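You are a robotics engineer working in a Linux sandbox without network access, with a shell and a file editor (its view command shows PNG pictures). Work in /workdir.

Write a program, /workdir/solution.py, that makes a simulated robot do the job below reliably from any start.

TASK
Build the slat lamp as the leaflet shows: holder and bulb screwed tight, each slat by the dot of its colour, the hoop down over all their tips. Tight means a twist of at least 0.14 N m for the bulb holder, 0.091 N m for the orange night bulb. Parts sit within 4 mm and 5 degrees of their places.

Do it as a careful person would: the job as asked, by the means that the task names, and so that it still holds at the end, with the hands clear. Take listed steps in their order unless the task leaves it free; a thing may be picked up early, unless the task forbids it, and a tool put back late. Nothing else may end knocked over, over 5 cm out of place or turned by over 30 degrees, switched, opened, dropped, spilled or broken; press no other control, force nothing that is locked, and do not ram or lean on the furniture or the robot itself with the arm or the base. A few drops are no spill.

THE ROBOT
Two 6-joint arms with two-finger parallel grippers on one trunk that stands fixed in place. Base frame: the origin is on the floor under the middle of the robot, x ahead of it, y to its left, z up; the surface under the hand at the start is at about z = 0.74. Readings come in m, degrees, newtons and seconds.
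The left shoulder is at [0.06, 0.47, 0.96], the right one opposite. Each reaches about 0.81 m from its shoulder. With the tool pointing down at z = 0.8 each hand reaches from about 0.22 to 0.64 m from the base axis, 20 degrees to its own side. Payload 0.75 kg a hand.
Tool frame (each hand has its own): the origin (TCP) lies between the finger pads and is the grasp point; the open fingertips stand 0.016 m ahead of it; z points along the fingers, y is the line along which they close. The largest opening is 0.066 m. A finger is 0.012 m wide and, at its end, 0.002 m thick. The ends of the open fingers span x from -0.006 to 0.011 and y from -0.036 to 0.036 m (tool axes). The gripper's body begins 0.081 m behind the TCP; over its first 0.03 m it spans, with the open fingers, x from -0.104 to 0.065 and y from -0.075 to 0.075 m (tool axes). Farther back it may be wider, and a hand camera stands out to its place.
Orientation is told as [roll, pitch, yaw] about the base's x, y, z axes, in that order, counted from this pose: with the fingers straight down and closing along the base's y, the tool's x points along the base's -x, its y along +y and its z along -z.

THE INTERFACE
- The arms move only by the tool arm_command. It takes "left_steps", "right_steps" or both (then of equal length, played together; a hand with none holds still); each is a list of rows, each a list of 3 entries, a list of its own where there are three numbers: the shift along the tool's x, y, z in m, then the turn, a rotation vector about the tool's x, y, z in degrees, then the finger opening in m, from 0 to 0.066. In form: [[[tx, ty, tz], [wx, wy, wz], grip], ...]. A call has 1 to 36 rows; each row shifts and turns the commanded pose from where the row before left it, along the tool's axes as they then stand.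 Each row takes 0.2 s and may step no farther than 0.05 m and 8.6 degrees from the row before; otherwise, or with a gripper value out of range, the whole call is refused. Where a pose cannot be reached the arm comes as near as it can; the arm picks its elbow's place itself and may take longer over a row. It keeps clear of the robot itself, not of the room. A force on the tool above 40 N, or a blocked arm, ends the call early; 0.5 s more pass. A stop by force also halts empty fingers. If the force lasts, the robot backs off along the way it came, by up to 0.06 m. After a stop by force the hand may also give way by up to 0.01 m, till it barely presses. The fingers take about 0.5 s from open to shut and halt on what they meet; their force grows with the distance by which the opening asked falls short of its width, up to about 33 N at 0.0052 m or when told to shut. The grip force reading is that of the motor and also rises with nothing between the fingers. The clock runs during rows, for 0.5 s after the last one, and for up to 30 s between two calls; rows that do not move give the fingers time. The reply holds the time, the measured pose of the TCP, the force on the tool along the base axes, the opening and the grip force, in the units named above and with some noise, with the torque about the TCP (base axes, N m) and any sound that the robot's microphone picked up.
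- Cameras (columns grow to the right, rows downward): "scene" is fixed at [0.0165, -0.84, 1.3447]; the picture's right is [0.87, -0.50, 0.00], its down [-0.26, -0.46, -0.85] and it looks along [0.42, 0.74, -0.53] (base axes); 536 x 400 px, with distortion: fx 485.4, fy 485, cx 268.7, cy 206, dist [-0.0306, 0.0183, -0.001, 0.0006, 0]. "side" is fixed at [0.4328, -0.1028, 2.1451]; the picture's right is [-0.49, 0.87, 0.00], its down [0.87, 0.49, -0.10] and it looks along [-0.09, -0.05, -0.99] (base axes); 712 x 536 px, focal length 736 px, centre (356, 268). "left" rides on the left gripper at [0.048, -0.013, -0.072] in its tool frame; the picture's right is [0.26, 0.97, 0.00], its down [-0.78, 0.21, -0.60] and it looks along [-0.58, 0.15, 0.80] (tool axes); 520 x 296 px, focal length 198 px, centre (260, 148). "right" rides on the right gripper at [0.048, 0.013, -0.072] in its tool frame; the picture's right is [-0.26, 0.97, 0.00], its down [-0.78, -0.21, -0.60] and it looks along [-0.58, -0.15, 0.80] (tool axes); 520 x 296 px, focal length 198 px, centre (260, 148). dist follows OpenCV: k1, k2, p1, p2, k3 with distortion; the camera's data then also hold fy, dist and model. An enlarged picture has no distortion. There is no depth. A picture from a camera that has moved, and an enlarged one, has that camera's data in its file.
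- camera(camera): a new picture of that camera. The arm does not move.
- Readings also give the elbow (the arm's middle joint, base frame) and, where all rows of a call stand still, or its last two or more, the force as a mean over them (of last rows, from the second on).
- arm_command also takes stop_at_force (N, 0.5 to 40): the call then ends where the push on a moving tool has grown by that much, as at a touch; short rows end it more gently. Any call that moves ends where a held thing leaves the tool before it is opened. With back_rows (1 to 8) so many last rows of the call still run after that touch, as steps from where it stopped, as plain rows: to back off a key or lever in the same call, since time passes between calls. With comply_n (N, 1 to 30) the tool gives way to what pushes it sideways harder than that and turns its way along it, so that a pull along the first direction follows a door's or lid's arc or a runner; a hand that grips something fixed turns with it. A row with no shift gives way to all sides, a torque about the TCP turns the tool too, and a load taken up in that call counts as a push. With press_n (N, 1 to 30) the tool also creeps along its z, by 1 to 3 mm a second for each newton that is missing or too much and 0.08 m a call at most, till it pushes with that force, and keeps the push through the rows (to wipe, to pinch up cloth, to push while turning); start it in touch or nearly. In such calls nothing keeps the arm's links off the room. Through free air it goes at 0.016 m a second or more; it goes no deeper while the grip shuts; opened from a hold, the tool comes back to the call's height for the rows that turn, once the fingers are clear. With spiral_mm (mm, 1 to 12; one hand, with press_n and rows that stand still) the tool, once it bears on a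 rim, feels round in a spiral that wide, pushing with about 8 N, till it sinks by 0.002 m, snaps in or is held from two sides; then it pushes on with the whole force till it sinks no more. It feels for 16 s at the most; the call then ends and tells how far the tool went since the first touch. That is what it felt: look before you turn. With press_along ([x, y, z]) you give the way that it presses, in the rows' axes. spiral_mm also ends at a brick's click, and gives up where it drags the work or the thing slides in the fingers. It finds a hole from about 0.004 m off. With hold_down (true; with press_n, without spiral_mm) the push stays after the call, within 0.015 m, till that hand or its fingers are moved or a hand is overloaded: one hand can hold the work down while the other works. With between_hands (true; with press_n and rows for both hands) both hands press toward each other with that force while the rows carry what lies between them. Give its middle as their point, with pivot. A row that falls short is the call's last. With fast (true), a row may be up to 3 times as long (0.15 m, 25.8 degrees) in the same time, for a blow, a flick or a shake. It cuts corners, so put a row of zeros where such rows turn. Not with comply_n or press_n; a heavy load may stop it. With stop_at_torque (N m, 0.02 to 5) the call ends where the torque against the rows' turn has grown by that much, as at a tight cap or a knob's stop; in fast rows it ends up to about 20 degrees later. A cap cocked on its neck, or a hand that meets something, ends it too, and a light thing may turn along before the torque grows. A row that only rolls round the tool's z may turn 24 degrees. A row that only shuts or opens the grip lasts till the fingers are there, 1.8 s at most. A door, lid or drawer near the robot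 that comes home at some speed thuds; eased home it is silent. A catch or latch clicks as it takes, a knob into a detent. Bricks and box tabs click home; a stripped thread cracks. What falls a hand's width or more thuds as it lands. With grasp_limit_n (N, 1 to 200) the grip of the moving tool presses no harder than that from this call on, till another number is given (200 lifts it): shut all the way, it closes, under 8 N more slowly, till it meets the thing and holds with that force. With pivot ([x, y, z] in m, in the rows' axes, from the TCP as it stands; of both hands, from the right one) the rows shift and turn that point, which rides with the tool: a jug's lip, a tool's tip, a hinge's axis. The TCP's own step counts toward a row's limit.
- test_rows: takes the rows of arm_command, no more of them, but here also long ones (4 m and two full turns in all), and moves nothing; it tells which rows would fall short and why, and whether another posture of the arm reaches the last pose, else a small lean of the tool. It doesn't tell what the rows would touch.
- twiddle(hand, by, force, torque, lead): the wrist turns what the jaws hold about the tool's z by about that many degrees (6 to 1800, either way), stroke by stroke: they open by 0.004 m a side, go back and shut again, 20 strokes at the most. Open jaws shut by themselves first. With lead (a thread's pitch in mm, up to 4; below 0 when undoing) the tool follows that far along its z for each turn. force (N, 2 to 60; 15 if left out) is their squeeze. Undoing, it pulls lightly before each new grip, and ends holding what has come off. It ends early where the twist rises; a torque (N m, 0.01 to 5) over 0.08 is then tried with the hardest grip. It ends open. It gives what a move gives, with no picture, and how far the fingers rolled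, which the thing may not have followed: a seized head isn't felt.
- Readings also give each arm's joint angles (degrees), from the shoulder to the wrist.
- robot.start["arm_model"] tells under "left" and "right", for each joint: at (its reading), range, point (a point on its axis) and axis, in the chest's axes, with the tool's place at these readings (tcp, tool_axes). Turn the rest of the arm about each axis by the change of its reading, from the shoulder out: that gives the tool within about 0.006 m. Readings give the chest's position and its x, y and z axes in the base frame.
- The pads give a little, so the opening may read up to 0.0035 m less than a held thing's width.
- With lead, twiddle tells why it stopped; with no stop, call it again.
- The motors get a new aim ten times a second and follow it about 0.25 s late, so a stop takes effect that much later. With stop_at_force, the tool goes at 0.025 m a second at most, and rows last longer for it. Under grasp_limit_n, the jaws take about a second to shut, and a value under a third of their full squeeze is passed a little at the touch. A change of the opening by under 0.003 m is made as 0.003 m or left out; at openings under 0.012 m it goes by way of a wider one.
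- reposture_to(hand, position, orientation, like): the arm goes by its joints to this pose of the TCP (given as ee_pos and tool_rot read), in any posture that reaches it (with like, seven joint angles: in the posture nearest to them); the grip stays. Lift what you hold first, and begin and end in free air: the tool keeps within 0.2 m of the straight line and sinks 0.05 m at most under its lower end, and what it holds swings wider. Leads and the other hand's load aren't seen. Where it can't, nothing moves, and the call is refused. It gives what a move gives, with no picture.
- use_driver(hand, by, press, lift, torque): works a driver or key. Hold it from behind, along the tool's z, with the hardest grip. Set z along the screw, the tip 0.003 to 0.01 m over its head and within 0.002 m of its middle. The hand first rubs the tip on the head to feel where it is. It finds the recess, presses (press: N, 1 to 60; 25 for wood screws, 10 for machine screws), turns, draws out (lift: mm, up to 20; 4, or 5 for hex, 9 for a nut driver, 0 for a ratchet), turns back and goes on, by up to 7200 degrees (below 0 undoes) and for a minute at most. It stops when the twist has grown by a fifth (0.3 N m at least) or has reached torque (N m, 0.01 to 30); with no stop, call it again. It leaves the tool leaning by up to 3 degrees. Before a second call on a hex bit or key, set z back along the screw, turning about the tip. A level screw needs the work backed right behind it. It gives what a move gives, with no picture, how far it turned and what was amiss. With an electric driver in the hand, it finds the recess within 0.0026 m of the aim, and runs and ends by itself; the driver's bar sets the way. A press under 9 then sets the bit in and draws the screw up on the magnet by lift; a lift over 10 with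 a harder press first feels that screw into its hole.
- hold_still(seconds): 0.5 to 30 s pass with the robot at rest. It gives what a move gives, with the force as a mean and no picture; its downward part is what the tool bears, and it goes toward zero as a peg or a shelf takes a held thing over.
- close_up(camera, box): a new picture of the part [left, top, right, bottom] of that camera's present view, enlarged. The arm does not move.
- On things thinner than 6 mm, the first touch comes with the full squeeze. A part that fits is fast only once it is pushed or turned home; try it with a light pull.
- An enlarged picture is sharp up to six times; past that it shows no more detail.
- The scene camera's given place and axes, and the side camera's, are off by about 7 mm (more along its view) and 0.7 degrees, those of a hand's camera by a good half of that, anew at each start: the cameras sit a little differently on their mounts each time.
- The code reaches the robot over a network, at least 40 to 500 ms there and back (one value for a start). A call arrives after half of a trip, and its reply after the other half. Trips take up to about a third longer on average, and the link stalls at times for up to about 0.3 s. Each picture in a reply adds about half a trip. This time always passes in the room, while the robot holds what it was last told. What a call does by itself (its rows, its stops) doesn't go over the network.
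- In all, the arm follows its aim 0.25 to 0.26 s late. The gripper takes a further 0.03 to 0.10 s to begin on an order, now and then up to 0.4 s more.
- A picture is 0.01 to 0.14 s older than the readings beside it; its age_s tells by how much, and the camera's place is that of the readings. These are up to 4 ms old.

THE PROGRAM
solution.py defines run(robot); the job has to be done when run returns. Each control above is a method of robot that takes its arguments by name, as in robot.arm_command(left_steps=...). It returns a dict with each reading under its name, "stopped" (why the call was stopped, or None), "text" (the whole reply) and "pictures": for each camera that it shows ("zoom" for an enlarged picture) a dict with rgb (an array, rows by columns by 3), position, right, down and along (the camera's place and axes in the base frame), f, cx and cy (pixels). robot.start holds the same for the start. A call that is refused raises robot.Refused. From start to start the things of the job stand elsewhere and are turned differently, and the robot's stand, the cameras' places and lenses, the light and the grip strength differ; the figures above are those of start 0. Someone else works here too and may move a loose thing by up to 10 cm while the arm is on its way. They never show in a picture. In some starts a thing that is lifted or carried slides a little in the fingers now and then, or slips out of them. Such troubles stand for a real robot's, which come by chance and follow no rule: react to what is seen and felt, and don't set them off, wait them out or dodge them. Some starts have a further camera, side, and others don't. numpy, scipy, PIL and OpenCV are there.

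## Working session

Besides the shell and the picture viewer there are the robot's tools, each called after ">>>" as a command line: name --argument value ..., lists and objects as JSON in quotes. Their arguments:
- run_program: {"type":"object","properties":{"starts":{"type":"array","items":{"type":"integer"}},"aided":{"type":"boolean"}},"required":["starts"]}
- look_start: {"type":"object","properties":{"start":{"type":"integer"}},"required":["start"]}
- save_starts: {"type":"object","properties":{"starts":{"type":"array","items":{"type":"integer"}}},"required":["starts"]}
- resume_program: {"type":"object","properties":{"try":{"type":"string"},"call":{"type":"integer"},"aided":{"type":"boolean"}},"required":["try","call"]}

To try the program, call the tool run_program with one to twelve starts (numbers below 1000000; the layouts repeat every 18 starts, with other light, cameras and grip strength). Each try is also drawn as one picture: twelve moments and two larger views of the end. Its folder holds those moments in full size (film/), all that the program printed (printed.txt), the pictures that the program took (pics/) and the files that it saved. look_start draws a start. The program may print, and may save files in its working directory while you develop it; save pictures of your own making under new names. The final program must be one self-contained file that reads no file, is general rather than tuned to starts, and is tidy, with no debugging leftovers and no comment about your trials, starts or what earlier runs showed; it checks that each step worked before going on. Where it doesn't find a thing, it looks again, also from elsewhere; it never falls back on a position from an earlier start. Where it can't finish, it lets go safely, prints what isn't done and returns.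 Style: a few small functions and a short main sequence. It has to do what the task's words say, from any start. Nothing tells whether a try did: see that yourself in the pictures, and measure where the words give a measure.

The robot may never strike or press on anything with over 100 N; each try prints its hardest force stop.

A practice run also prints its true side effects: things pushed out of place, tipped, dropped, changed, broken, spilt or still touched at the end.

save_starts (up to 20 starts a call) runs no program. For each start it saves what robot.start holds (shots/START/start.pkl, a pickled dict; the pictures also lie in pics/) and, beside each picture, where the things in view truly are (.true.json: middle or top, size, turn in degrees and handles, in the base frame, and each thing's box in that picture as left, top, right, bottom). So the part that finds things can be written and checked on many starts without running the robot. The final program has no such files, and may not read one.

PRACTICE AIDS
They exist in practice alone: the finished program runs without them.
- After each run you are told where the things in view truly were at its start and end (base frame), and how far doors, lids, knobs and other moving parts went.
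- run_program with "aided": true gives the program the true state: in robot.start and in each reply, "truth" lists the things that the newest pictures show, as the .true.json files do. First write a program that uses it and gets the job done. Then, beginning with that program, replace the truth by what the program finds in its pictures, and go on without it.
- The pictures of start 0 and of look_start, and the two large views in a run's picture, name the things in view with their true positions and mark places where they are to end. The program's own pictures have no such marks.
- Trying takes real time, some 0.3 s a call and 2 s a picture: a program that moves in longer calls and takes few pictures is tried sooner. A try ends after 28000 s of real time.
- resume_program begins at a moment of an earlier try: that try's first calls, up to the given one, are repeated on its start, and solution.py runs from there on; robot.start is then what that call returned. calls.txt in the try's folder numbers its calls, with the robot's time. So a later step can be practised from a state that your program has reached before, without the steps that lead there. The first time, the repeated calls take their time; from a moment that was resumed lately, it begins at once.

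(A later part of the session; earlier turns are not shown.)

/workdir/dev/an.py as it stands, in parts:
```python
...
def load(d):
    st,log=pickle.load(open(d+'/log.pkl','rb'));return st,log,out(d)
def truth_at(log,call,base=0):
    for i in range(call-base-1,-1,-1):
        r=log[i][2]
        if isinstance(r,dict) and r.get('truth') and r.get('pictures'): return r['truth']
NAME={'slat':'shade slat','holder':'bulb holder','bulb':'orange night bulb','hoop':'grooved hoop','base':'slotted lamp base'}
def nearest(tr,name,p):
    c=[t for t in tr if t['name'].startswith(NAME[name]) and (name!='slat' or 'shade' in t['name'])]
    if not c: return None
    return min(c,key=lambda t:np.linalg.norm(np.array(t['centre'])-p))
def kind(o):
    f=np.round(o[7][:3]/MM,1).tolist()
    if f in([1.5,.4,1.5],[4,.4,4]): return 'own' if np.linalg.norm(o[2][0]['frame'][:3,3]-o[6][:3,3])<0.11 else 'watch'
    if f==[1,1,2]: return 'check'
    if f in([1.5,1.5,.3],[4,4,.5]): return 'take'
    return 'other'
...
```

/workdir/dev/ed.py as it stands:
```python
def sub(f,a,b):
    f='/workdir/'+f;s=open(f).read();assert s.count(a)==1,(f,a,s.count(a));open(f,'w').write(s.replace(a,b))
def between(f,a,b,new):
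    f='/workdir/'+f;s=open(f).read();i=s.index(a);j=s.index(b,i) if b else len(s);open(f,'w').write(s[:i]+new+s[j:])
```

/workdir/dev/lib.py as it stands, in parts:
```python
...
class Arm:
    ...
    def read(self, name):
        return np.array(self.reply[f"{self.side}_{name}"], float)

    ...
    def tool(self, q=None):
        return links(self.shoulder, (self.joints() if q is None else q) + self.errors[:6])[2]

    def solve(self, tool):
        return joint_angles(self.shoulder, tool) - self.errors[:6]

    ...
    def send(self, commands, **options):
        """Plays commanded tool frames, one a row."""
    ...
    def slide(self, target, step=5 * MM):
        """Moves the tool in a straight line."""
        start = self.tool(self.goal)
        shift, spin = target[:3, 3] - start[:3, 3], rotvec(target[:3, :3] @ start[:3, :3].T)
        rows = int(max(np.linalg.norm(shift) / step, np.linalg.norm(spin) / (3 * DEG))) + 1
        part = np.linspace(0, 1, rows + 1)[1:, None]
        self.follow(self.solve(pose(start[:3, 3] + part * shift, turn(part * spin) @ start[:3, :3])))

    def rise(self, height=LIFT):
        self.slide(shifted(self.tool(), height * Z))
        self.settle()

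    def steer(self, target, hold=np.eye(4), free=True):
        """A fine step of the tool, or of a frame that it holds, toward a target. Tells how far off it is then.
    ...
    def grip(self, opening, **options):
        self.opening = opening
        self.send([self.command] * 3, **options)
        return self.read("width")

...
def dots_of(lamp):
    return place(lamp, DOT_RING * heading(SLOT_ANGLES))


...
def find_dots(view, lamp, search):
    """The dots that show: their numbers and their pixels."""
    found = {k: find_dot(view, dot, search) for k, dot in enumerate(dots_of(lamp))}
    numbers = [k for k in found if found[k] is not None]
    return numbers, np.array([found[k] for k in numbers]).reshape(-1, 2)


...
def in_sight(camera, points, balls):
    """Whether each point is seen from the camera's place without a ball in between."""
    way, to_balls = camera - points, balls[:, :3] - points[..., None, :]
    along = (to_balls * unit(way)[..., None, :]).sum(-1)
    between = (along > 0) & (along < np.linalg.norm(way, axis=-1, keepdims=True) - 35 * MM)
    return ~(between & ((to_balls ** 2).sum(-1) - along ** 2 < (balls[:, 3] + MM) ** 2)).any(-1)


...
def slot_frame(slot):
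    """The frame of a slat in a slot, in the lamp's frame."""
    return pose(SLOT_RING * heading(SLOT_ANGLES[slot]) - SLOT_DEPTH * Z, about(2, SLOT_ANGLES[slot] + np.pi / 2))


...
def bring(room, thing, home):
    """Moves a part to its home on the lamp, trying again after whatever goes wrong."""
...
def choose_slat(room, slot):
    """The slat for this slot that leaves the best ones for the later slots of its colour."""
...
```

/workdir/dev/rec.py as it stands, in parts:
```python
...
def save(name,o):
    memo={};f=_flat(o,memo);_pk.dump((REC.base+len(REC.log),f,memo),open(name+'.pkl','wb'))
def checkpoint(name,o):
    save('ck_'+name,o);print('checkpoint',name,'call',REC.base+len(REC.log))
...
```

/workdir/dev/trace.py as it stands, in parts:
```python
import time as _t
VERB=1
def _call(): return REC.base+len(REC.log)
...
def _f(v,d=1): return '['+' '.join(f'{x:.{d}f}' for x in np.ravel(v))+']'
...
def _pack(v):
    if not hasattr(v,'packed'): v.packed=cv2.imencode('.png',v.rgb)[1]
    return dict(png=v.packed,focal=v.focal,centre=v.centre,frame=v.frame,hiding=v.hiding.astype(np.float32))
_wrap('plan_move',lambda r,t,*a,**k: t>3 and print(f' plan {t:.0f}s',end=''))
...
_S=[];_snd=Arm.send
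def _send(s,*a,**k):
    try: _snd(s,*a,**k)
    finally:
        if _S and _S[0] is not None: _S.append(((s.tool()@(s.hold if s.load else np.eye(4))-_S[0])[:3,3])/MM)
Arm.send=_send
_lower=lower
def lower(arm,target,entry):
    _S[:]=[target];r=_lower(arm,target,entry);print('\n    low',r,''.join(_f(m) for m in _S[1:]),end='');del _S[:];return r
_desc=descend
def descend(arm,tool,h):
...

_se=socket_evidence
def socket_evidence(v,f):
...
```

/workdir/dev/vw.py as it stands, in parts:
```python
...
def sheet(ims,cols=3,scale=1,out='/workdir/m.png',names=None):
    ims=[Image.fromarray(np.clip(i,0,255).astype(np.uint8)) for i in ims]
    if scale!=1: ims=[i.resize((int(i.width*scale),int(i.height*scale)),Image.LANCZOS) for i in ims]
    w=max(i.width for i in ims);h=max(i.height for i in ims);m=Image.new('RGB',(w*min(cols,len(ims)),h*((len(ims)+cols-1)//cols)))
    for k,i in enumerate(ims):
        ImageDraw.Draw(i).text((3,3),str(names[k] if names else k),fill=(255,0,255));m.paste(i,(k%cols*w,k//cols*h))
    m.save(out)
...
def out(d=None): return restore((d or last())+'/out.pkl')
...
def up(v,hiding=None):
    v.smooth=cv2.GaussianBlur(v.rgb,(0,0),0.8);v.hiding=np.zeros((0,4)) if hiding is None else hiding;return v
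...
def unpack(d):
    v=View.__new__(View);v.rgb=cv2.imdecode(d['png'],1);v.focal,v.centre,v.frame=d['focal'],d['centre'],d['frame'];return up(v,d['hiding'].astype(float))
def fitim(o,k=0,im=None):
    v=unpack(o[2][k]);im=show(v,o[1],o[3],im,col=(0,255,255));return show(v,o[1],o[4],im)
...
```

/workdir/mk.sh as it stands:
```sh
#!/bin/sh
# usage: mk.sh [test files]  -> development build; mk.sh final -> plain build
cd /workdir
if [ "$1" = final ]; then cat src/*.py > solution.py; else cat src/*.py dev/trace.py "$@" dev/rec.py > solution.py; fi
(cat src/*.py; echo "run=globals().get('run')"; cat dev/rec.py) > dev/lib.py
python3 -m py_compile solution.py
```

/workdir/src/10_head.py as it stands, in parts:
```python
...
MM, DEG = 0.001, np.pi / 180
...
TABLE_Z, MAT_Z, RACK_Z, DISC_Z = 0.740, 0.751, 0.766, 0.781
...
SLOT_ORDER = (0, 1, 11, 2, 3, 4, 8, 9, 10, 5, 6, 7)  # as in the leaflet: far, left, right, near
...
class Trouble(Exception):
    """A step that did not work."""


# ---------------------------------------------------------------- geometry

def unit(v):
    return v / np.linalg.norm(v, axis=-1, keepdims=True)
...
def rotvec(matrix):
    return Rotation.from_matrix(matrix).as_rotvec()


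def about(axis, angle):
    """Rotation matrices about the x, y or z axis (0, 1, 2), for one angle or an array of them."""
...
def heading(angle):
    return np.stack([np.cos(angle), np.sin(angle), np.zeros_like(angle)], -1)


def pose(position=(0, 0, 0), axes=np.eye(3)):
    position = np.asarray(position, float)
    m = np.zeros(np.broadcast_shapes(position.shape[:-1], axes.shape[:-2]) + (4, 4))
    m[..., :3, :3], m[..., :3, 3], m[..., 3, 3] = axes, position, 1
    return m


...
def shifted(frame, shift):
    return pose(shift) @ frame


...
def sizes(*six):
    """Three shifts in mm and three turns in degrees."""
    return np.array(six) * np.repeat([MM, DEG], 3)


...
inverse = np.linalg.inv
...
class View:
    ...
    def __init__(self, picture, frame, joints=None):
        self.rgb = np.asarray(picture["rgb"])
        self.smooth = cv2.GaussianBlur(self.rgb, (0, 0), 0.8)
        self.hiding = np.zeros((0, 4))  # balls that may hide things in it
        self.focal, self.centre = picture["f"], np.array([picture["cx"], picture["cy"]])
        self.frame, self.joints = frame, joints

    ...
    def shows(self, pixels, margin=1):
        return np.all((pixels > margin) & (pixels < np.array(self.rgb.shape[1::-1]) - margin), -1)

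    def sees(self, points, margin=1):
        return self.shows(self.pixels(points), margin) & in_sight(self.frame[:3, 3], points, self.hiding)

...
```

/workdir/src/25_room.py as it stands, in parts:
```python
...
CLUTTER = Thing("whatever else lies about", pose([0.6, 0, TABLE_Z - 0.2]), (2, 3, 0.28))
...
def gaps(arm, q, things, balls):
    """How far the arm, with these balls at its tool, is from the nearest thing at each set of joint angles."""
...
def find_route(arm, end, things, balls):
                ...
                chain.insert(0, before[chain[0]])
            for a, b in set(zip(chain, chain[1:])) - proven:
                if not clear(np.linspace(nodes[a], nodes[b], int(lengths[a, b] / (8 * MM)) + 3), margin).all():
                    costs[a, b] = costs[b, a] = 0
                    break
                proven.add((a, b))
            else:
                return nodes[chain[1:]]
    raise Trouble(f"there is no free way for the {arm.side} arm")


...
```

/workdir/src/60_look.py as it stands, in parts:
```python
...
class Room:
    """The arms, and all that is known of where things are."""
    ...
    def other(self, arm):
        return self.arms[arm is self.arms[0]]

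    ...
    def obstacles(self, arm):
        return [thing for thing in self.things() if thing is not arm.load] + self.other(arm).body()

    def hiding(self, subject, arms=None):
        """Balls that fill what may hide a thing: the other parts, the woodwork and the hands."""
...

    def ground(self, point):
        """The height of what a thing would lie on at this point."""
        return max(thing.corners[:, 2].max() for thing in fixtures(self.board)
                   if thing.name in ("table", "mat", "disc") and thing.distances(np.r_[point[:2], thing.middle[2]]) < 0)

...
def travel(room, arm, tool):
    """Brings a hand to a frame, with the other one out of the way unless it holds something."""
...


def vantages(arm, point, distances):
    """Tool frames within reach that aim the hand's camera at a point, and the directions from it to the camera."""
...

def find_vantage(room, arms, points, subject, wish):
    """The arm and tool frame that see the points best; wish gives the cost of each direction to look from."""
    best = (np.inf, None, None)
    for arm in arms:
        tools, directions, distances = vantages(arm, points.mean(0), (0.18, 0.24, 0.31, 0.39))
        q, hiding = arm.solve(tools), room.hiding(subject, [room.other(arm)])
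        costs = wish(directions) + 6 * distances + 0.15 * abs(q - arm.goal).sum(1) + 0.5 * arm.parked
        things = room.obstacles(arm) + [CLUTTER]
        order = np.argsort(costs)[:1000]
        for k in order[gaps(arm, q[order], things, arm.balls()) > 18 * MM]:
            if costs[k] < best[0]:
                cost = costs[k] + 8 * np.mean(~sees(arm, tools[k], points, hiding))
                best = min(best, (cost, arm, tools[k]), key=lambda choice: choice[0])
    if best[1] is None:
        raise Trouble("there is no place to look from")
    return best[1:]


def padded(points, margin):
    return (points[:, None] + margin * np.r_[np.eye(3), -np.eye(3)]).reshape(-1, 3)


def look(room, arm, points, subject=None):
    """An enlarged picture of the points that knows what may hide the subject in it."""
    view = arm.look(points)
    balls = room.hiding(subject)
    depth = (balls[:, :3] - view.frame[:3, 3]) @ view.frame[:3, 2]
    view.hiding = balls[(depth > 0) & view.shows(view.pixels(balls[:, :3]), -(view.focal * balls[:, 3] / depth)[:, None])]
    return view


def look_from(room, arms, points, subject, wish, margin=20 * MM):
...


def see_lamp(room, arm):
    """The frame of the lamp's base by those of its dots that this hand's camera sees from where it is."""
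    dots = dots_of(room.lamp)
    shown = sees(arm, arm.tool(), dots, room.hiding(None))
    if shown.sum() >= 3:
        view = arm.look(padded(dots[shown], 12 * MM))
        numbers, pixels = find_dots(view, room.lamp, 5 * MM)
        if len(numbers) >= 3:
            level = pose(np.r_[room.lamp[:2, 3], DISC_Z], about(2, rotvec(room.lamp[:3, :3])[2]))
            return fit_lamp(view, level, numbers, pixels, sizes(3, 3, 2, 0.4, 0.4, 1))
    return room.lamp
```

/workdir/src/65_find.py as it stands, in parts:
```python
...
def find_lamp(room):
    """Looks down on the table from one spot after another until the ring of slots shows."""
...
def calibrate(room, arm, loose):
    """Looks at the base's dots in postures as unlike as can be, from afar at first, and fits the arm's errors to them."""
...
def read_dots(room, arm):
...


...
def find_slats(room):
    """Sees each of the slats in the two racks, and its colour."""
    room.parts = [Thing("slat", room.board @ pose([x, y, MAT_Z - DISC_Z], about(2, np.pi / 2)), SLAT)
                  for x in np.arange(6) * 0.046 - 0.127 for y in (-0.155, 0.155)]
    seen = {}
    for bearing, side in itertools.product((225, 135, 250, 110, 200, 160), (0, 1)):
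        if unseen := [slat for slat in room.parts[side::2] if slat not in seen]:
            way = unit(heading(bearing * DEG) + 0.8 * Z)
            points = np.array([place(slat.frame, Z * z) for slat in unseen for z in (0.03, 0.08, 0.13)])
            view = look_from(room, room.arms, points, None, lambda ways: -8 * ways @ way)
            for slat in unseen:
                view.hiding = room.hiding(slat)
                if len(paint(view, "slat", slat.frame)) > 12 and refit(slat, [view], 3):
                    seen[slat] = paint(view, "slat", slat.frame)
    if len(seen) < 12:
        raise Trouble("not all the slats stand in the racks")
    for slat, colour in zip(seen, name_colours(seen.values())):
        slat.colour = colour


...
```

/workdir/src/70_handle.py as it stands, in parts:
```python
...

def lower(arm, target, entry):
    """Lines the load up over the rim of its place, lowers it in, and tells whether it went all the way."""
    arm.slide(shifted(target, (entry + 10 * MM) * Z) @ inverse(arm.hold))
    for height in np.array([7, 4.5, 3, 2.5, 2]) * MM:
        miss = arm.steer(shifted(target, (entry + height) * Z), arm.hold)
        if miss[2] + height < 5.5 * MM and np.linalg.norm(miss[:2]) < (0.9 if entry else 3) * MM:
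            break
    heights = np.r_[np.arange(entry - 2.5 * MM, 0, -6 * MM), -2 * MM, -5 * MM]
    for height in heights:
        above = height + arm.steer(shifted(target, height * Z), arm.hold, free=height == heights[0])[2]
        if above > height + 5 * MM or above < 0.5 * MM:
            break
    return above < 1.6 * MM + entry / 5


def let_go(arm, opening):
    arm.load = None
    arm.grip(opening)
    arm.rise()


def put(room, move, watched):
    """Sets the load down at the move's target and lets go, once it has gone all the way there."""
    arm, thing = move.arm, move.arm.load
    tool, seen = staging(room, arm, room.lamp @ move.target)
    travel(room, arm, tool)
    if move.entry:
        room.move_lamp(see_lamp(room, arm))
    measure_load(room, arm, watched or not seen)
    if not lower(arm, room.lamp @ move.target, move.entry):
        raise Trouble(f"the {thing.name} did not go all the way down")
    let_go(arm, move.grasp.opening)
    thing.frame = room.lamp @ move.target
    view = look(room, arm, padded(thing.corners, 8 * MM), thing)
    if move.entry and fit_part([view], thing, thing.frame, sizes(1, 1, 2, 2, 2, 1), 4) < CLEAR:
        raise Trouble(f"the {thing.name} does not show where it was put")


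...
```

View /workdir/m.png

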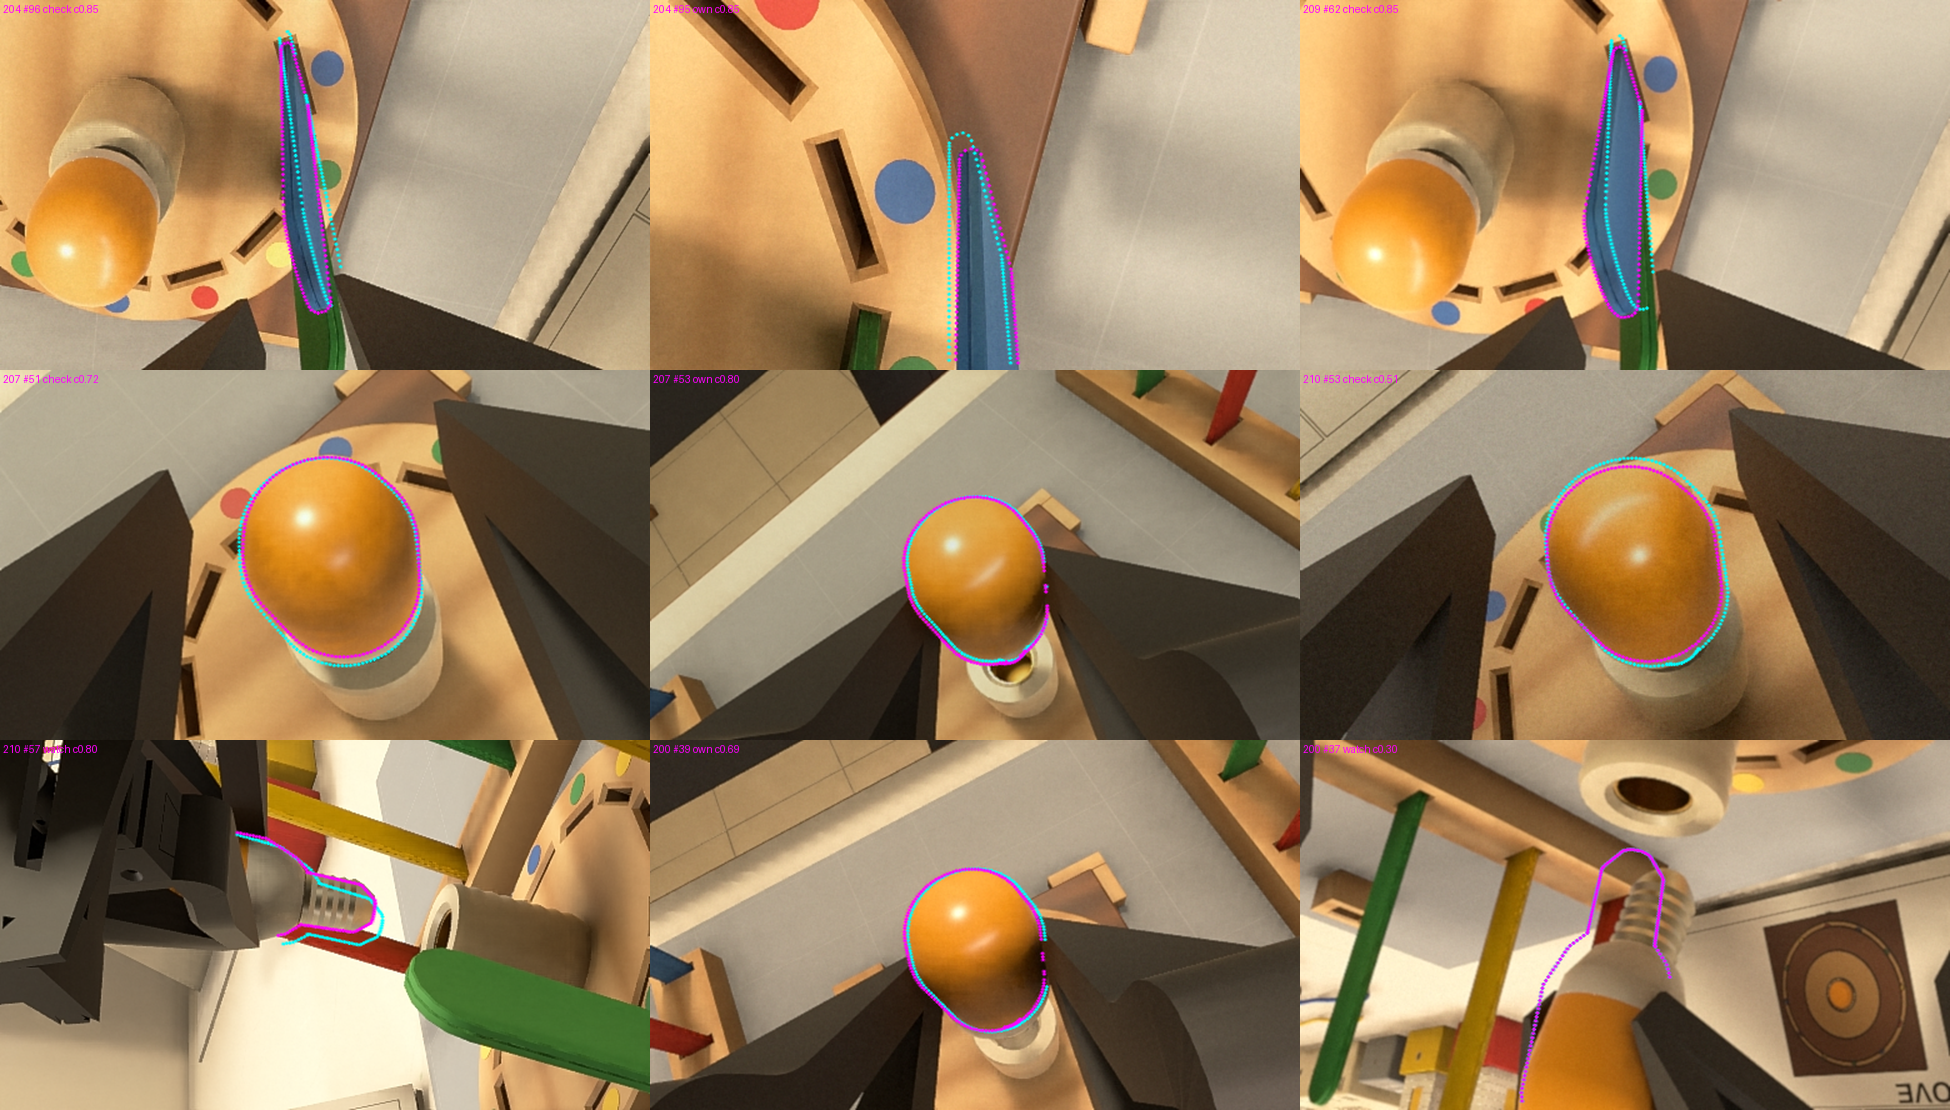

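```bash
cd /workdir/dev; cat > pr.py <<'E'
import re,glob,sys,numpy as np
def parse(f):
    t=open(f).read();R=[];cur=None;mode=None;n=0
    for l in t.split('\n'):
        m=re.match(r'@(\d+) take (\w+) (\w*) \[(.*?)\] (\w) cost (\d+) lean (-?\d+) w(\d+) ->\[(.*?)\]',l)
        if m: cur=m.groups();n=0
        if l.startswith('    own'): mode='own'
        if l.startswith('    watch'): mode='watch'
        m=re.match(r'    low (\w+) ((\[[^\]]*\])+)',l)
        if m:
            S=np.array([[float(x) for x in s.split()] for s in re.findall(r'\[([^\]]*)\]',m.group(2))]);n+=1
            R.append(dict(call=int(cur[0]),name=cur[1],src=cur[3],arm=cur[4],lean=int(cur[6]),w=int(cur[7]),tg=cur[8],mode=mode,n=n,ok=m.group(1)=='True',S=S))
    return R
if __name__=='__main__':
  for f in sorted(glob.glob(f'/workdir/runs/{sys.argv[1]}*/printed.txt')):
    R=parse(f);s=f.split('/')[-2][-3:]+' '
    for r in R:
        if r['n']==1: s+=f"\n   {r['name'][0]}{r['arm']} {r['lean']} [{r['tg']}]{'*' if abs(float(r['src'].split()[1]))<60 else ''}" if not(abs(float(r['src'].split()[1]))<60) else ' |'
        s+=f" {r['mode'][0]}{r['S'][-1][2]:.0f}{'+' if r['ok'] else ''}"
    print(s.replace('\n   ','; '))
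E
python3 pr.py 037; grep -n "lamp \[[^]]*[0-9][0-9]\.\|Trying again: the [rl]\|stopped" ../runs/037*/printed.txt | cut -c1-150 | head; sed -n '/@5[0-9][0-9] take slat/,$p' ../runs/037_start201/printed.txt | head -12 | cut -c1-220
```

```text
200 ; hr -55 [-0 0 6] o-2+; br -55 [-0 0 25] o-1+ | o11 o12 w0+ | o11 o12 w10 o12 o12 o11 o12 o12 o12
201 ; hr -55 [0 0 6] o-0+; br -85 [-94 336 -17] o-2+; br -65 [0 -0 25] o-1+ | o1+; sr 25 [48 0 -16] w2+; sr 5 [42 24 -16] o1+ | o3+ | o3+ | o3+ | o3+ | o21 w1+ | o12 o7 w20 o4+
202 ; hr -75 [-20 -294 -15] o0+; hr -55 [0 0 6] o-0+; br 45 [-0 0 25] o0+; sr 15 [48 -0 -16] o13 o15 w7 o19 o18 w17 o7 o2+; sl 40 [42 24 -16] w4+; sr 35 [42 -24 -16] w1+; sr 30 [24 42 -16] w14 w2+; sr 10 [0 48 -16] o15 o0+; sr 5 [-24 42 -16] o4+ | o13 o14 w14 o14 o15 w-0+ | o17 o19 w-1+ | o17 o3+ | o17 o15 w14 o0+
203 ; hr 55 [0 0 6] o-1+; br 85 [-60 -310 -17] o-0+; br 55 [-0 0 25] o1+; sr 45 [48 0 -16] w16 w15 w-1+; sr 0 [42 24 -16] o0+; sr 20 [42 -24 -16] w1+; sr 5 [24 42 -16] o1+ | o2+ | o16 o13 w22 o21 w8 o23 w8 o13 o9 w6 o22 o22
204 ; hr -55 [0 0 6] o-1+; br -45 [-0 0 25] o10 o11 o7 o-0+ | o0+ | o0+ | o-0+ | o0+ | o1+ | o-0+ | o0+ | o11 o2+; sr 5 [48 0 -16] o0+; sr 5 [42 24 -16] o1+ | o3+ | o4+ | o3+ | o4+ | o3+ | o3+ | o3+ | o3+ | o3+ | o3+ | o3+ | o3+ | o3+ | o3+ | o3+
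205 ; hr -55 [0 0 6] o-1+; br -65 [0 0 25] o10 o11 w0+; sr 20 [48 -0 -16] w19 w2+; sl 15 [42 24 -16] o12 o15 o0+; sr 15 [42 -24 -16] o-0+; sl 10 [24 42 -16] o0+ | o18 o18 w3+ | o2+; sl 5 [-0 48 -16] o13 o15 w2+; sl 5 [-24 42 -16] o0+; sr 5 [-24 -42 -16] o0+; sr 5 [-0 -48 -16] o1+; sr 5 [24 -42 -16] o0+; sr 5 [-42 24 -16] o0+ | o3+ | o3+ | o7 o18 w-2+; sr 5 [-48 0 -16] o0+; sr 5 [-42 -24 -16] o1+; hl 0 [0 0 99] o0+
206 ; hr -45 [0 0 6] o-0+; br -65 [0 0 25] o-0+ | o0+; sr 20 [48 0 -16] w2+; sl 15 [42 24 -16] o13 o16 o13 o16
207 ; hr -55 [-0 0 6] o-0+; br -55 [0 0 25] o0+ | o-0+ | o0+ | o13 o13 w-1+ | o0+ | o-0+ | o-0+ | o0+ | o-1+ | o-0+ | o-0+ | o0+ | o0+ | o-1+
208 ; hr 55 [0 0 6] o0+; br 55 [0 0 25] o1+; sr 20 [48 -0 -16] w-0+; sl 15 [42 24 -16] o-0+ | o17 o15 w16 o15 o15 o16 w13 w11 w10
209 ; hr -55 [0 0 6] o4 o-1+; br -45 [0 0 25] o-1+ | o-1+ | o-0+; sr 5 [48 0 -16] o0+; sr 5 [42 24 -16] o1+ | o4+ | o6 o6 w1+ | o2+ | o3+ | o4+ | o3+ | o3+ | o6 o6 w17 o1+ | o3+ | o2+
210 ; hr 55 [0 0 6] o-2+; br -65 [-0 0 25] o-1+ | o-0+ | o-1+ | o10 o10 w0+ | o10 o11 w-0+ | o1+ | o-1+ | o10 o10 w2+ | o-1+ | o-1+
211 ; hr 55 [0 0 6] w-2+; br -65 [-0 0 25] o-1+ | o-1+ | o8 o9 o9 o8 o7 o5 w13 o7 o6 o6 o6
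@517 take slat blue [40 23 49] r cost 10 lean 5 w3 ->[42 24 -16] #46 c0.84 [-1.6 0.1 -0.0 -0.3 -0.7 -0.4]
    desc True [-0.4 -0.5 20.5][0.7 -0.1 13.4][-0.2 -0.2 4.0][0.1 0.4 0.6] w2.0 lamp [-0.3 -0.1 0.1 0.0 0.1 -0.0]
    own #47 c0.85 [2.7 0.1 0.4 0.0 -1.2 0.3]
    low True [3.8 4.3 30.1][-0.2 -0.1 23.1][-0.4 -0.6 20.7][0.1 0.5 14.7][0.5 0.9 9.4][0.9 1.2 4.6][2.4 2.1 3.1] #48 c0.85 [2.5 -0.1 2.8 1.6 -1.9 1.6]
@541 take slat blue [40 23 49] r cost 10 lean 5 w3 ->[42 24 -16] #49 c0.87 [0.4 -0.3 0.0 0.1 -0.2 0.6]
    desc True [3.4 2.1 25.6][-1.7 -0.8 9.8][-1.2 0.4 4.0][-0.6 -0.1 0.1] w2.0 lamp [0.0 0.0 0.0 0.0 0.0 0.0]
    own #50 c0.86 [-2.6 0.4 0.5 0.1 1.4 0.9]
    low False [3.9 4.0 29.5][0.4 2.1 27.3][1.5 2.4 27.4][2.9 2.7 27.6][3.2 2.6 27.4][3.8 2.4 27.3][4.4 1.2 21.0]Trying again: the slat did not go all the way down.
 lamp [6.2 5.8 7.3 -0.1 -0.1 -0.3]
    own #51 c0.04 [-0.0 -0.0 0.0 0.0 0.0 -0.0] #52 c0.07 [-0.0 -0.0 0.0 0.0 0.0 -0.0]Trying again: the slat does not show clearly in the fingers.
 lamp [0.1 0.5 0.7 0.1 0.1 -0.0]
    watch #53 c0.87 [-0.3 0.8 3.6 0.3 -0.4 -0.4]
```

```bash
cd /workdir/dev; cat > q.py <<'E'
from an import *
for s in (201,203,211):
    st,log,O=load(f'/workdir/runs/037_start{s}');p=None
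    for i,(n,k,r) in enumerate(log):
        if isinstance(r,dict) and r.get('truth') and r.get('pictures'):
            b=nearest(r['truth'],'base',np.zeros(3))
            if b and (p is None or np.linalg.norm(np.subtract(b['centre'],p))>0.0025): print(s,i+1,b['centre'],b['yaw'],b['tilt']);p=b['centre']
import pickle
A=pickle.load(open('/tmp/A.pkl','rb'))
for s,R in A.items(): print(s,' '.join(f"{r['name'][0]}{r['kind'][0]}{r['tilt']:.0f}/{r['ttilt']}" for r in R if r['name'] in('bulb','holder') and r['kind'] in('own','watch'))[:150])
E
python3 q.py
```

```text
201 5 [0.455, -0.24, 0.771] -90.0 0
201 551 [0.469, -0.23, 0.782] -89.0 7
201 562 [0.46, -0.235, 0.779] -90.0 0
201 597 [0.556, -0.176, 0.79] 89.0 8
201 607 [0.56, -0.176, 0.787] 90.0 11
201 619 [0.559, -0.178, 0.796] 89.0 6
201 622 [0.559, -0.178, 0.785] 90.0 12
201 633 [0.558, -0.176, 0.776] 91.0 7
203 5 [0.505, -0.19, 0.771] -90.0 0
203 530 [0.514, -0.171, 0.789] -89.0 6
203 541 [0.503, -0.19, 0.78] -89.0 6
203 552 [0.503, -0.189, 0.776] -88.0 3
203 598 [0.505, -0.186, 0.775] -89.0 3
203 630 [0.505, -0.177, 0.778] -89.0 5
203 640 [0.501, -0.188, 0.776] -87.0 3
203 669 [0.502, -0.179, 0.776] -87.0 4
211 5 [0.405, -0.09, 0.771] -90.0 0
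211 333 [0.41, -0.092, 0.803] -93.0 3
211 343 [0.408, -0.089, 0.804] -97.0 2
211 352 [0.408, -0.089, 0.801] -96.0 2
211 407 [0.409, -0.087, 0.804] -92.0 3
211 420 [0.406, -0.083, 0.793] -90.0 3
211 430 [0.409, -0.087, 0.803] -89.0 3
211 444 [0.411, -0.085, 0.806] -89.0 4
211 459 [0.41, -0.086, 0.802] -89.0 4
200 ho1/0 bo3/1 bo6/4 bo1/11 bw11/11 bo6/5 bo1/11 bw3/11 bo4/7 bo1/11 bo1/11 bo1/11 bo0/11 bo1/11
201 ho0/1 bo90/90 bo2/1 bo3/5
202 ho90/90 ho1/0 bo2/0
203 ho1/1 bo90/89 bo1/1
204 ho1/1 bo5/1 bo2/5 bo0/4 bo3/0 bo2/0 bo3/3 bo3/2 bo3/3 bo2/2 bo3/1 bo3/3 bo4/2 bo1/5
205 ho1/0 bo7/1 bo7/7 bw16/16
206 ho5/6 bo2/1 bo1/2
207 ho2/2 bo0/1 bo0/2 bo2/4 bo4/2 bo2/6 bw9/8 bo1/2 bo0/2 bo1/0 bo0/1 bo1/1 bo0/2 bo2/1 bo0/2 bo2/3 bo0/2
208 ho1/0 bo2/1
209 ho0/0 ho1/1 bo4/1 bo4/2 bo1/3
210 ho2/1 bo6/0 bo3/4 bo4/3 bo4/4 bo1/8 bw7/8 bo4/4 bo1/7 bw8/8 bo4/4 bo4/3 bo4/4 bo1/8 bw7/8 bo6/4 bo5/4
211 hw1/0 bo2/0 bo2/4 bo5/3 bo5/2 bo3/2 bo2/2 bo2/2 bo3/2 bw1/3 bo2/3 bo0/3 bo0/4 bo1/4
```

```bash
cd /workdir/dev; rm -f ../m.png; cat > q.py <<'E'
from an import *
ims=[];names=[]
for s,ids in ((208,(42,44)),(205,(84,87,79)),(206,(38,)),(202,(69,66)),(203,(56,))):
    O=out(f'/workdir/runs/037_start{s}')
    for i in ids: ims.append(fitim(O[i]));names.append(f'{s} #{i} {kind(O[i])} c{O[i][5]:.2f}')
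sheet(ims,3,1.1,names=names)
E
python3 q.py
```

```text
(no output)
```

View /workdir/m.png

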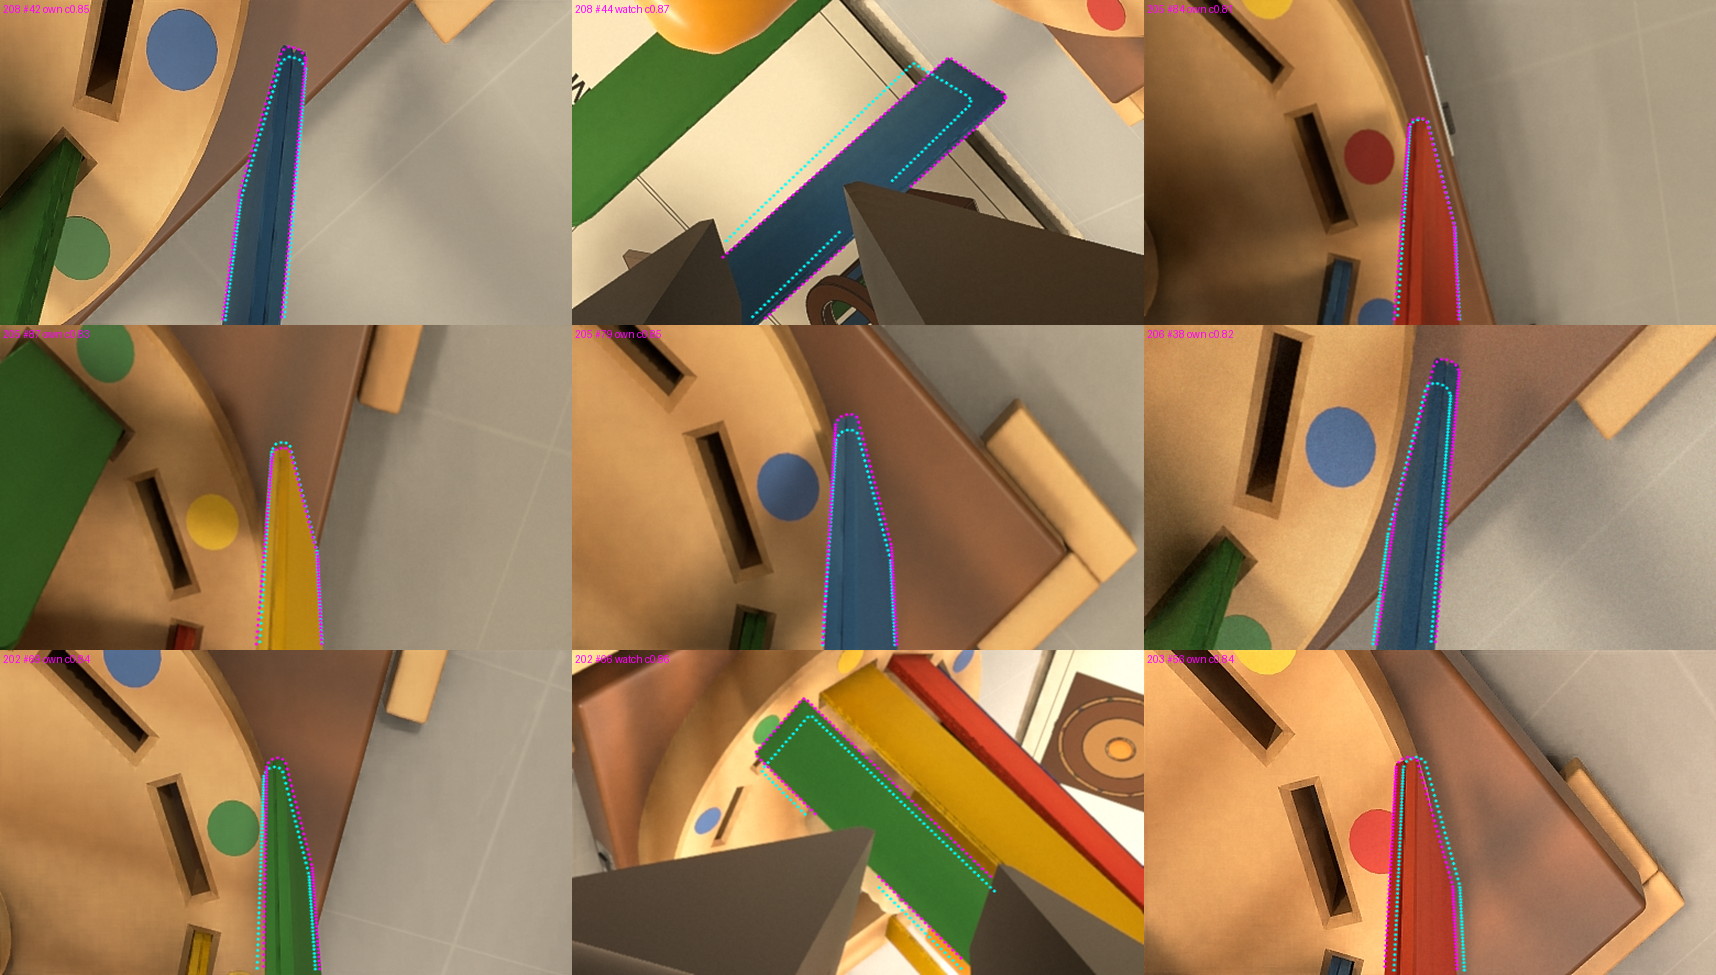

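```bash
cd /workdir/dev; cat > q.py <<'E'
from ed import *
# floor clipping
sub('src/10_head.py','''        self.hiding = np.zeros((0, 4))  # balls that may hide things in it
''','''        self.hiding, self.floor = np.zeros((0, 4)), 0  # balls that may hide things in it, and a level that does
''')
sub('src/10_head.py','''        return self.shows(self.pixels(points), margin) & in_sight(self.frame[:3, 3], points, self.hiding)''',
'''        return self.shows(self.pixels(points), margin) & (points[:, 2] > self.floor) & in_sight(self.frame[:3, 3], points, self.hiding)''')
sub('src/60_look.py','''    view = arm.look(points)
    balls = room.hiding(subject)
''','''    view = arm.look(points)
    if subject is not None and subject.name == "slat" and subject.frame[2, 2] > 0.95 and subject is not arm.load:
        view.floor = room.ground(subject.frame[:3, 3]) + MM
    balls = room.hiding(subject)
''')
sub('src/60_look.py','''("table", "mat", "disc")''','''("table", "mat", "rack", "disc")''')
sub('src/65_find.py','''                view.hiding = room.hiding(slat)
''','''                view.hiding, view.floor = room.hiding(slat), RACK_Z + MM
''')
between('src/60_look.py','def see_lamp',None,'''def see_lamp(room, arm):
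    """The frame of the lamp's base by those of its dots that this hand's camera sees from where it is."""
    rims = padded(dots_of(room.lamp), 3 * MM)
    shown = sees(arm, arm.tool(), rims, room.hiding(None)).reshape(12, 6).sum(1) > 2
    if not shown.any():
        return room.lamp
    view = arm.look(padded(dots_of(room.lamp)[shown], 12 * MM))
    numbers, pixels = find_dots(view, room.lamp, 5 * MM)
    level = pose(np.r_[room.lamp[:2, 3], DISC_Z], about(2, rotvec(room.lamp[:3, :3])[2]))
    return fit_lamp(view, level, numbers, pixels, sizes(2, 2, 1, 0.3, 0.3, 0.8)) if numbers else room.lamp


''')
between('src/70_handle.py','def lower(','def let_go','''def wiggle(arm):
    """Twists the load to and fro about its foot while the hand circles a little."""
    foot, phases = (arm.tool(arm.goal) @ arm.hold)[:3, 3] * [1, 1, 0], np.linspace(0, 2 * np.pi, 13)[1:]
    size = np.r_[0.5, [1] * 10, 0][:, None]
    twists = pose(foot + size * 1.5 * MM * heading(phases), about(2, 3 * DEG * np.sin(2 * phases))) @ pose(-foot)
    arm.send(np.r_[twists @ arm.command, [arm.command]], comply_n=30)


def lower(arm, target, entry):
    """Lines the load up over the rim of its place and works it in. Tells how far above the place it stays."""
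    arm.slide(shifted(target, (entry + 10 * MM) * Z) @ inverse(arm.hold))
    for height in np.array([7, 4.5, 3, 2.5, 2]) * MM:
        miss = arm.steer(shifted(target, (entry + height) * Z), arm.hold)
        if miss[2] + height < 5.5 * MM and np.linalg.norm(miss[:2]) < (0.9 if entry else 3) * MM:
            break
    heights, wiggles = [entry + 3 * MM], 0
    while len(heights) < 10 and heights[-1] > 0.5 * MM:
        arm.steer(shifted(target, max(heights[-1] - 6 * MM, -3.5 * MM) * Z), arm.hold, free=len(heights) == 1)
        if len(heights) > 1 and (arm.load.frame - target)[2, 3] > heights[-1] - 1.5 * MM:
            if wiggles == 2 or heights[-1] < 2 * MM or not entry:
                break
            wiggle(arm)
            wiggles += 1
        heights.append((arm.load.frame - target)[2, 3])
    return heights[-1]


''')
sub('src/70_handle.py','''    if not lower(arm, room.lamp @ move.target, move.entry):
''','''    if lower(arm, room.lamp @ move.target, move.entry) > max(0.55 * move.entry, 2.5 * MM):
''')
sub('src/70_handle.py','''    if move.entry:
        room.move_lamp''','''    if move.entry:
        arm.grip(0, grasp_limit_n=light(thing))
        room.move_lamp''')
sub('src/70_handle.py','def let_go','''def light(thing):
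    return 200


def let_go''')
# trace to file
s=open('trace.py').read()
s=s.replace("import time as _t\n","import time as _t, builtins as _b\n_TF=open('trace.txt','w')\ndef print(*a,**k): _b.print(*a,**k,file=_TF,flush=True)\n")
s=s.replace("_S[:]=[target];r=_lower(arm,target,entry);print('\\n    low',r,''.join(_f(m) for m in _S[1:]),end='');del _S[:];return r",
"""_S[:]=[target];del _R[:];r=_lower(arm,target,entry);print(f'\\n    low {r/MM:.1f}',''.join(m if isinstance(m,str) else _f(m) for m in _S[1:]),'rot',_f(_R[min(2,len(_R)-1)]),_f(_R[-1]),end='');del _S[:];return r
_wig=wiggle
def wiggle(arm): _S.append('~');_wig(arm)
_R=[]""")
s=s.replace("        if _S and _S[0] is not None: _S.append(","        if _S and s.load: _R.append(rotvec((inverse(_S[0])@s.tool()@s.hold)[:3,:3])/DEG)\n        if _S and _S[0] is not None: _S.append(")
s=s.replace("frame=v.frame,hiding","frame=v.frame,floor=v.floor,hiding")
s=s.replace("_se=socket_evidence","""_fl=fit_lamp
def fit_lamp(view,lamp,numbers,pixels,*a):
    r=_fl(view,lamp,numbers,pixels,*a)
    if a: print(f' dots{len(numbers)}/{np.abs(view.pixels(dots_of(r)[numbers])-pixels).max()/view.focal*200:.1f}',end='')
    return r
_se=socket_evidence""")
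open('trace.py','w').write(s)
s=open('rec.py').read()
s=s.replace("print('\\nCRASH',repr(e),[f'{t.name}:{t.lineno}' for t in tb[-4:]])","m='\\nCRASH '+repr(e)+str([f'{t.name}:{t.lineno}' for t in tb[-4:]]);print(m);__import__('builtins').print(m)")
open('rec.py','w').write(s)
sub('dev/vw.py',"return up(v,d['hiding'].astype(float))","v.floor=d.get('floor',0);return up(v,d['hiding'].astype(float))")
E
python3 q.py; cat > t_sl.py <<'E'
_F=[200]
def light(thing): return _F[0]
def sits_at(room,thing,home):
    off=inverse(room.lamp@home)@thing.frame
    return np.linalg.norm(off[:3,3])<9*MM
def run(robot):
    room=Room(robot)
    for arm in room.arms: arm.rise(5*MM)
    first=find_lamp(room)
    for arm in (first,room.other(first)): calibrate(room,arm,arm is first)
    read_dots(room,first);find_slats(room)
    checkpoint('found',room)
    k=int(abs(robot.start['left_ee_pos'][0])*1e4)
    for n,slot in enumerate(SLOT_ORDER):
        _F[0]=(200,6,2.5)[(k+n)%3];print(f'\nF {_F[0]}',end='')
        bring(room,choose_slat(room,slot),slot_frame(slot));save(f'ck_slat{slot}',room)
    print('\nDONE',_call())
E
cd ..; ./mk.sh dev/t_sl.py; grep -n "def look_from" -A4 src/60_look.py
```

```text
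123:def look_from(room, arms, points, subject, wish, margin=20 * MM):
124-    arm, tool = find_vantage(room, arms, points, subject, wish)
125-    travel(room, arm, tool)
126-    return look(room, arm, padded(points, margin), subject)
127-
```

```bash
cd /workdir/dev; cat > q.py <<'E'
from ed import *
between('src/70_handle.py','def wiggle(','def lower(','''def wiggle(arm):
    """Twists the load to and fro about its axis while the hand circles a little."""
    phases, size = np.linspace(0, 2 * np.pi, 13), np.r_[0.5, [1] * 10, 0.5, 0]
    twists = pose(size[:, None] * 1.5 * MM * heading(phases), about(2, 3 * DEG * np.sin(2 * phases)))
    arm.send(arm.command @ arm.hold @ twists[[*range(13), 12]] @ inverse(arm.hold), comply_n=30)


''')
between('src/60_look.py','def find_vantage','def padded','''def find_vantage(room, arms, points, subject, wish, barred):
    """The arm and tool frame that see the points best; wish gives the cost of each direction to look from."""
    best = (np.inf, None, None)
    for arm in arms:
        tools, directions, distances = vantages(arm, points.mean(0), (0.18, 0.24, 0.31, 0.39))
        q, hiding = arm.solve(tools), room.hiding(subject, [room.other(arm)])
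        costs = wish(directions) + 6 * distances + 0.15 * abs(q - arm.goal).sum(1) + 0.5 * arm.parked
        for tool in barred:
            costs += 9 * (np.linalg.norm((tools - tool)[:, :3, 3], axis=1) < 0.1)
        things = room.obstacles(arm) + [CLUTTER]
        order = np.argsort(costs)[:1000]
        for k in order[gaps(arm, q[order], things, arm.balls()) > 18 * MM]:
            if costs[k] < best[0]:
                cost = costs[k] + 8 * np.mean(~sees(arm, tools[k], points, hiding))
                best = min(best, (cost, arm, tools[k]), key=lambda choice: choice[0])
    if best[1] is None:
        raise Trouble("there is no place to look from")
    return best[1:]


''')
between('src/60_look.py','def look_from','def see_lamp','''def look_from(room, arms, points, subject, wish, margin=20 * MM):
    """A picture of the points from the best place that one of the arms can get to."""
    barred = []
    for _ in range(4):
        arm, tool = find_vantage(room, arms, points, subject, wish, barred)
        try:
            travel(room, arm, tool)
            return look(room, arm, padded(points, margin), subject)
        except NoWay:
            barred.append(tool)
    raise Trouble("there is no way to a place to look from")


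''')
sub('src/25_room.py','raise Trouble(f"there is no free way','raise NoWay(f"there is no free way')
sub('src/10_head.py','''    """A step that did not work."""
''','''    """A step that did not work."""


class NoWay(Trouble):
    """A place that an arm cannot get to."""
''')
E
python3 q.py; cd ..; ./mk.sh dev/t_sl.py
```

```text
(no output)
```

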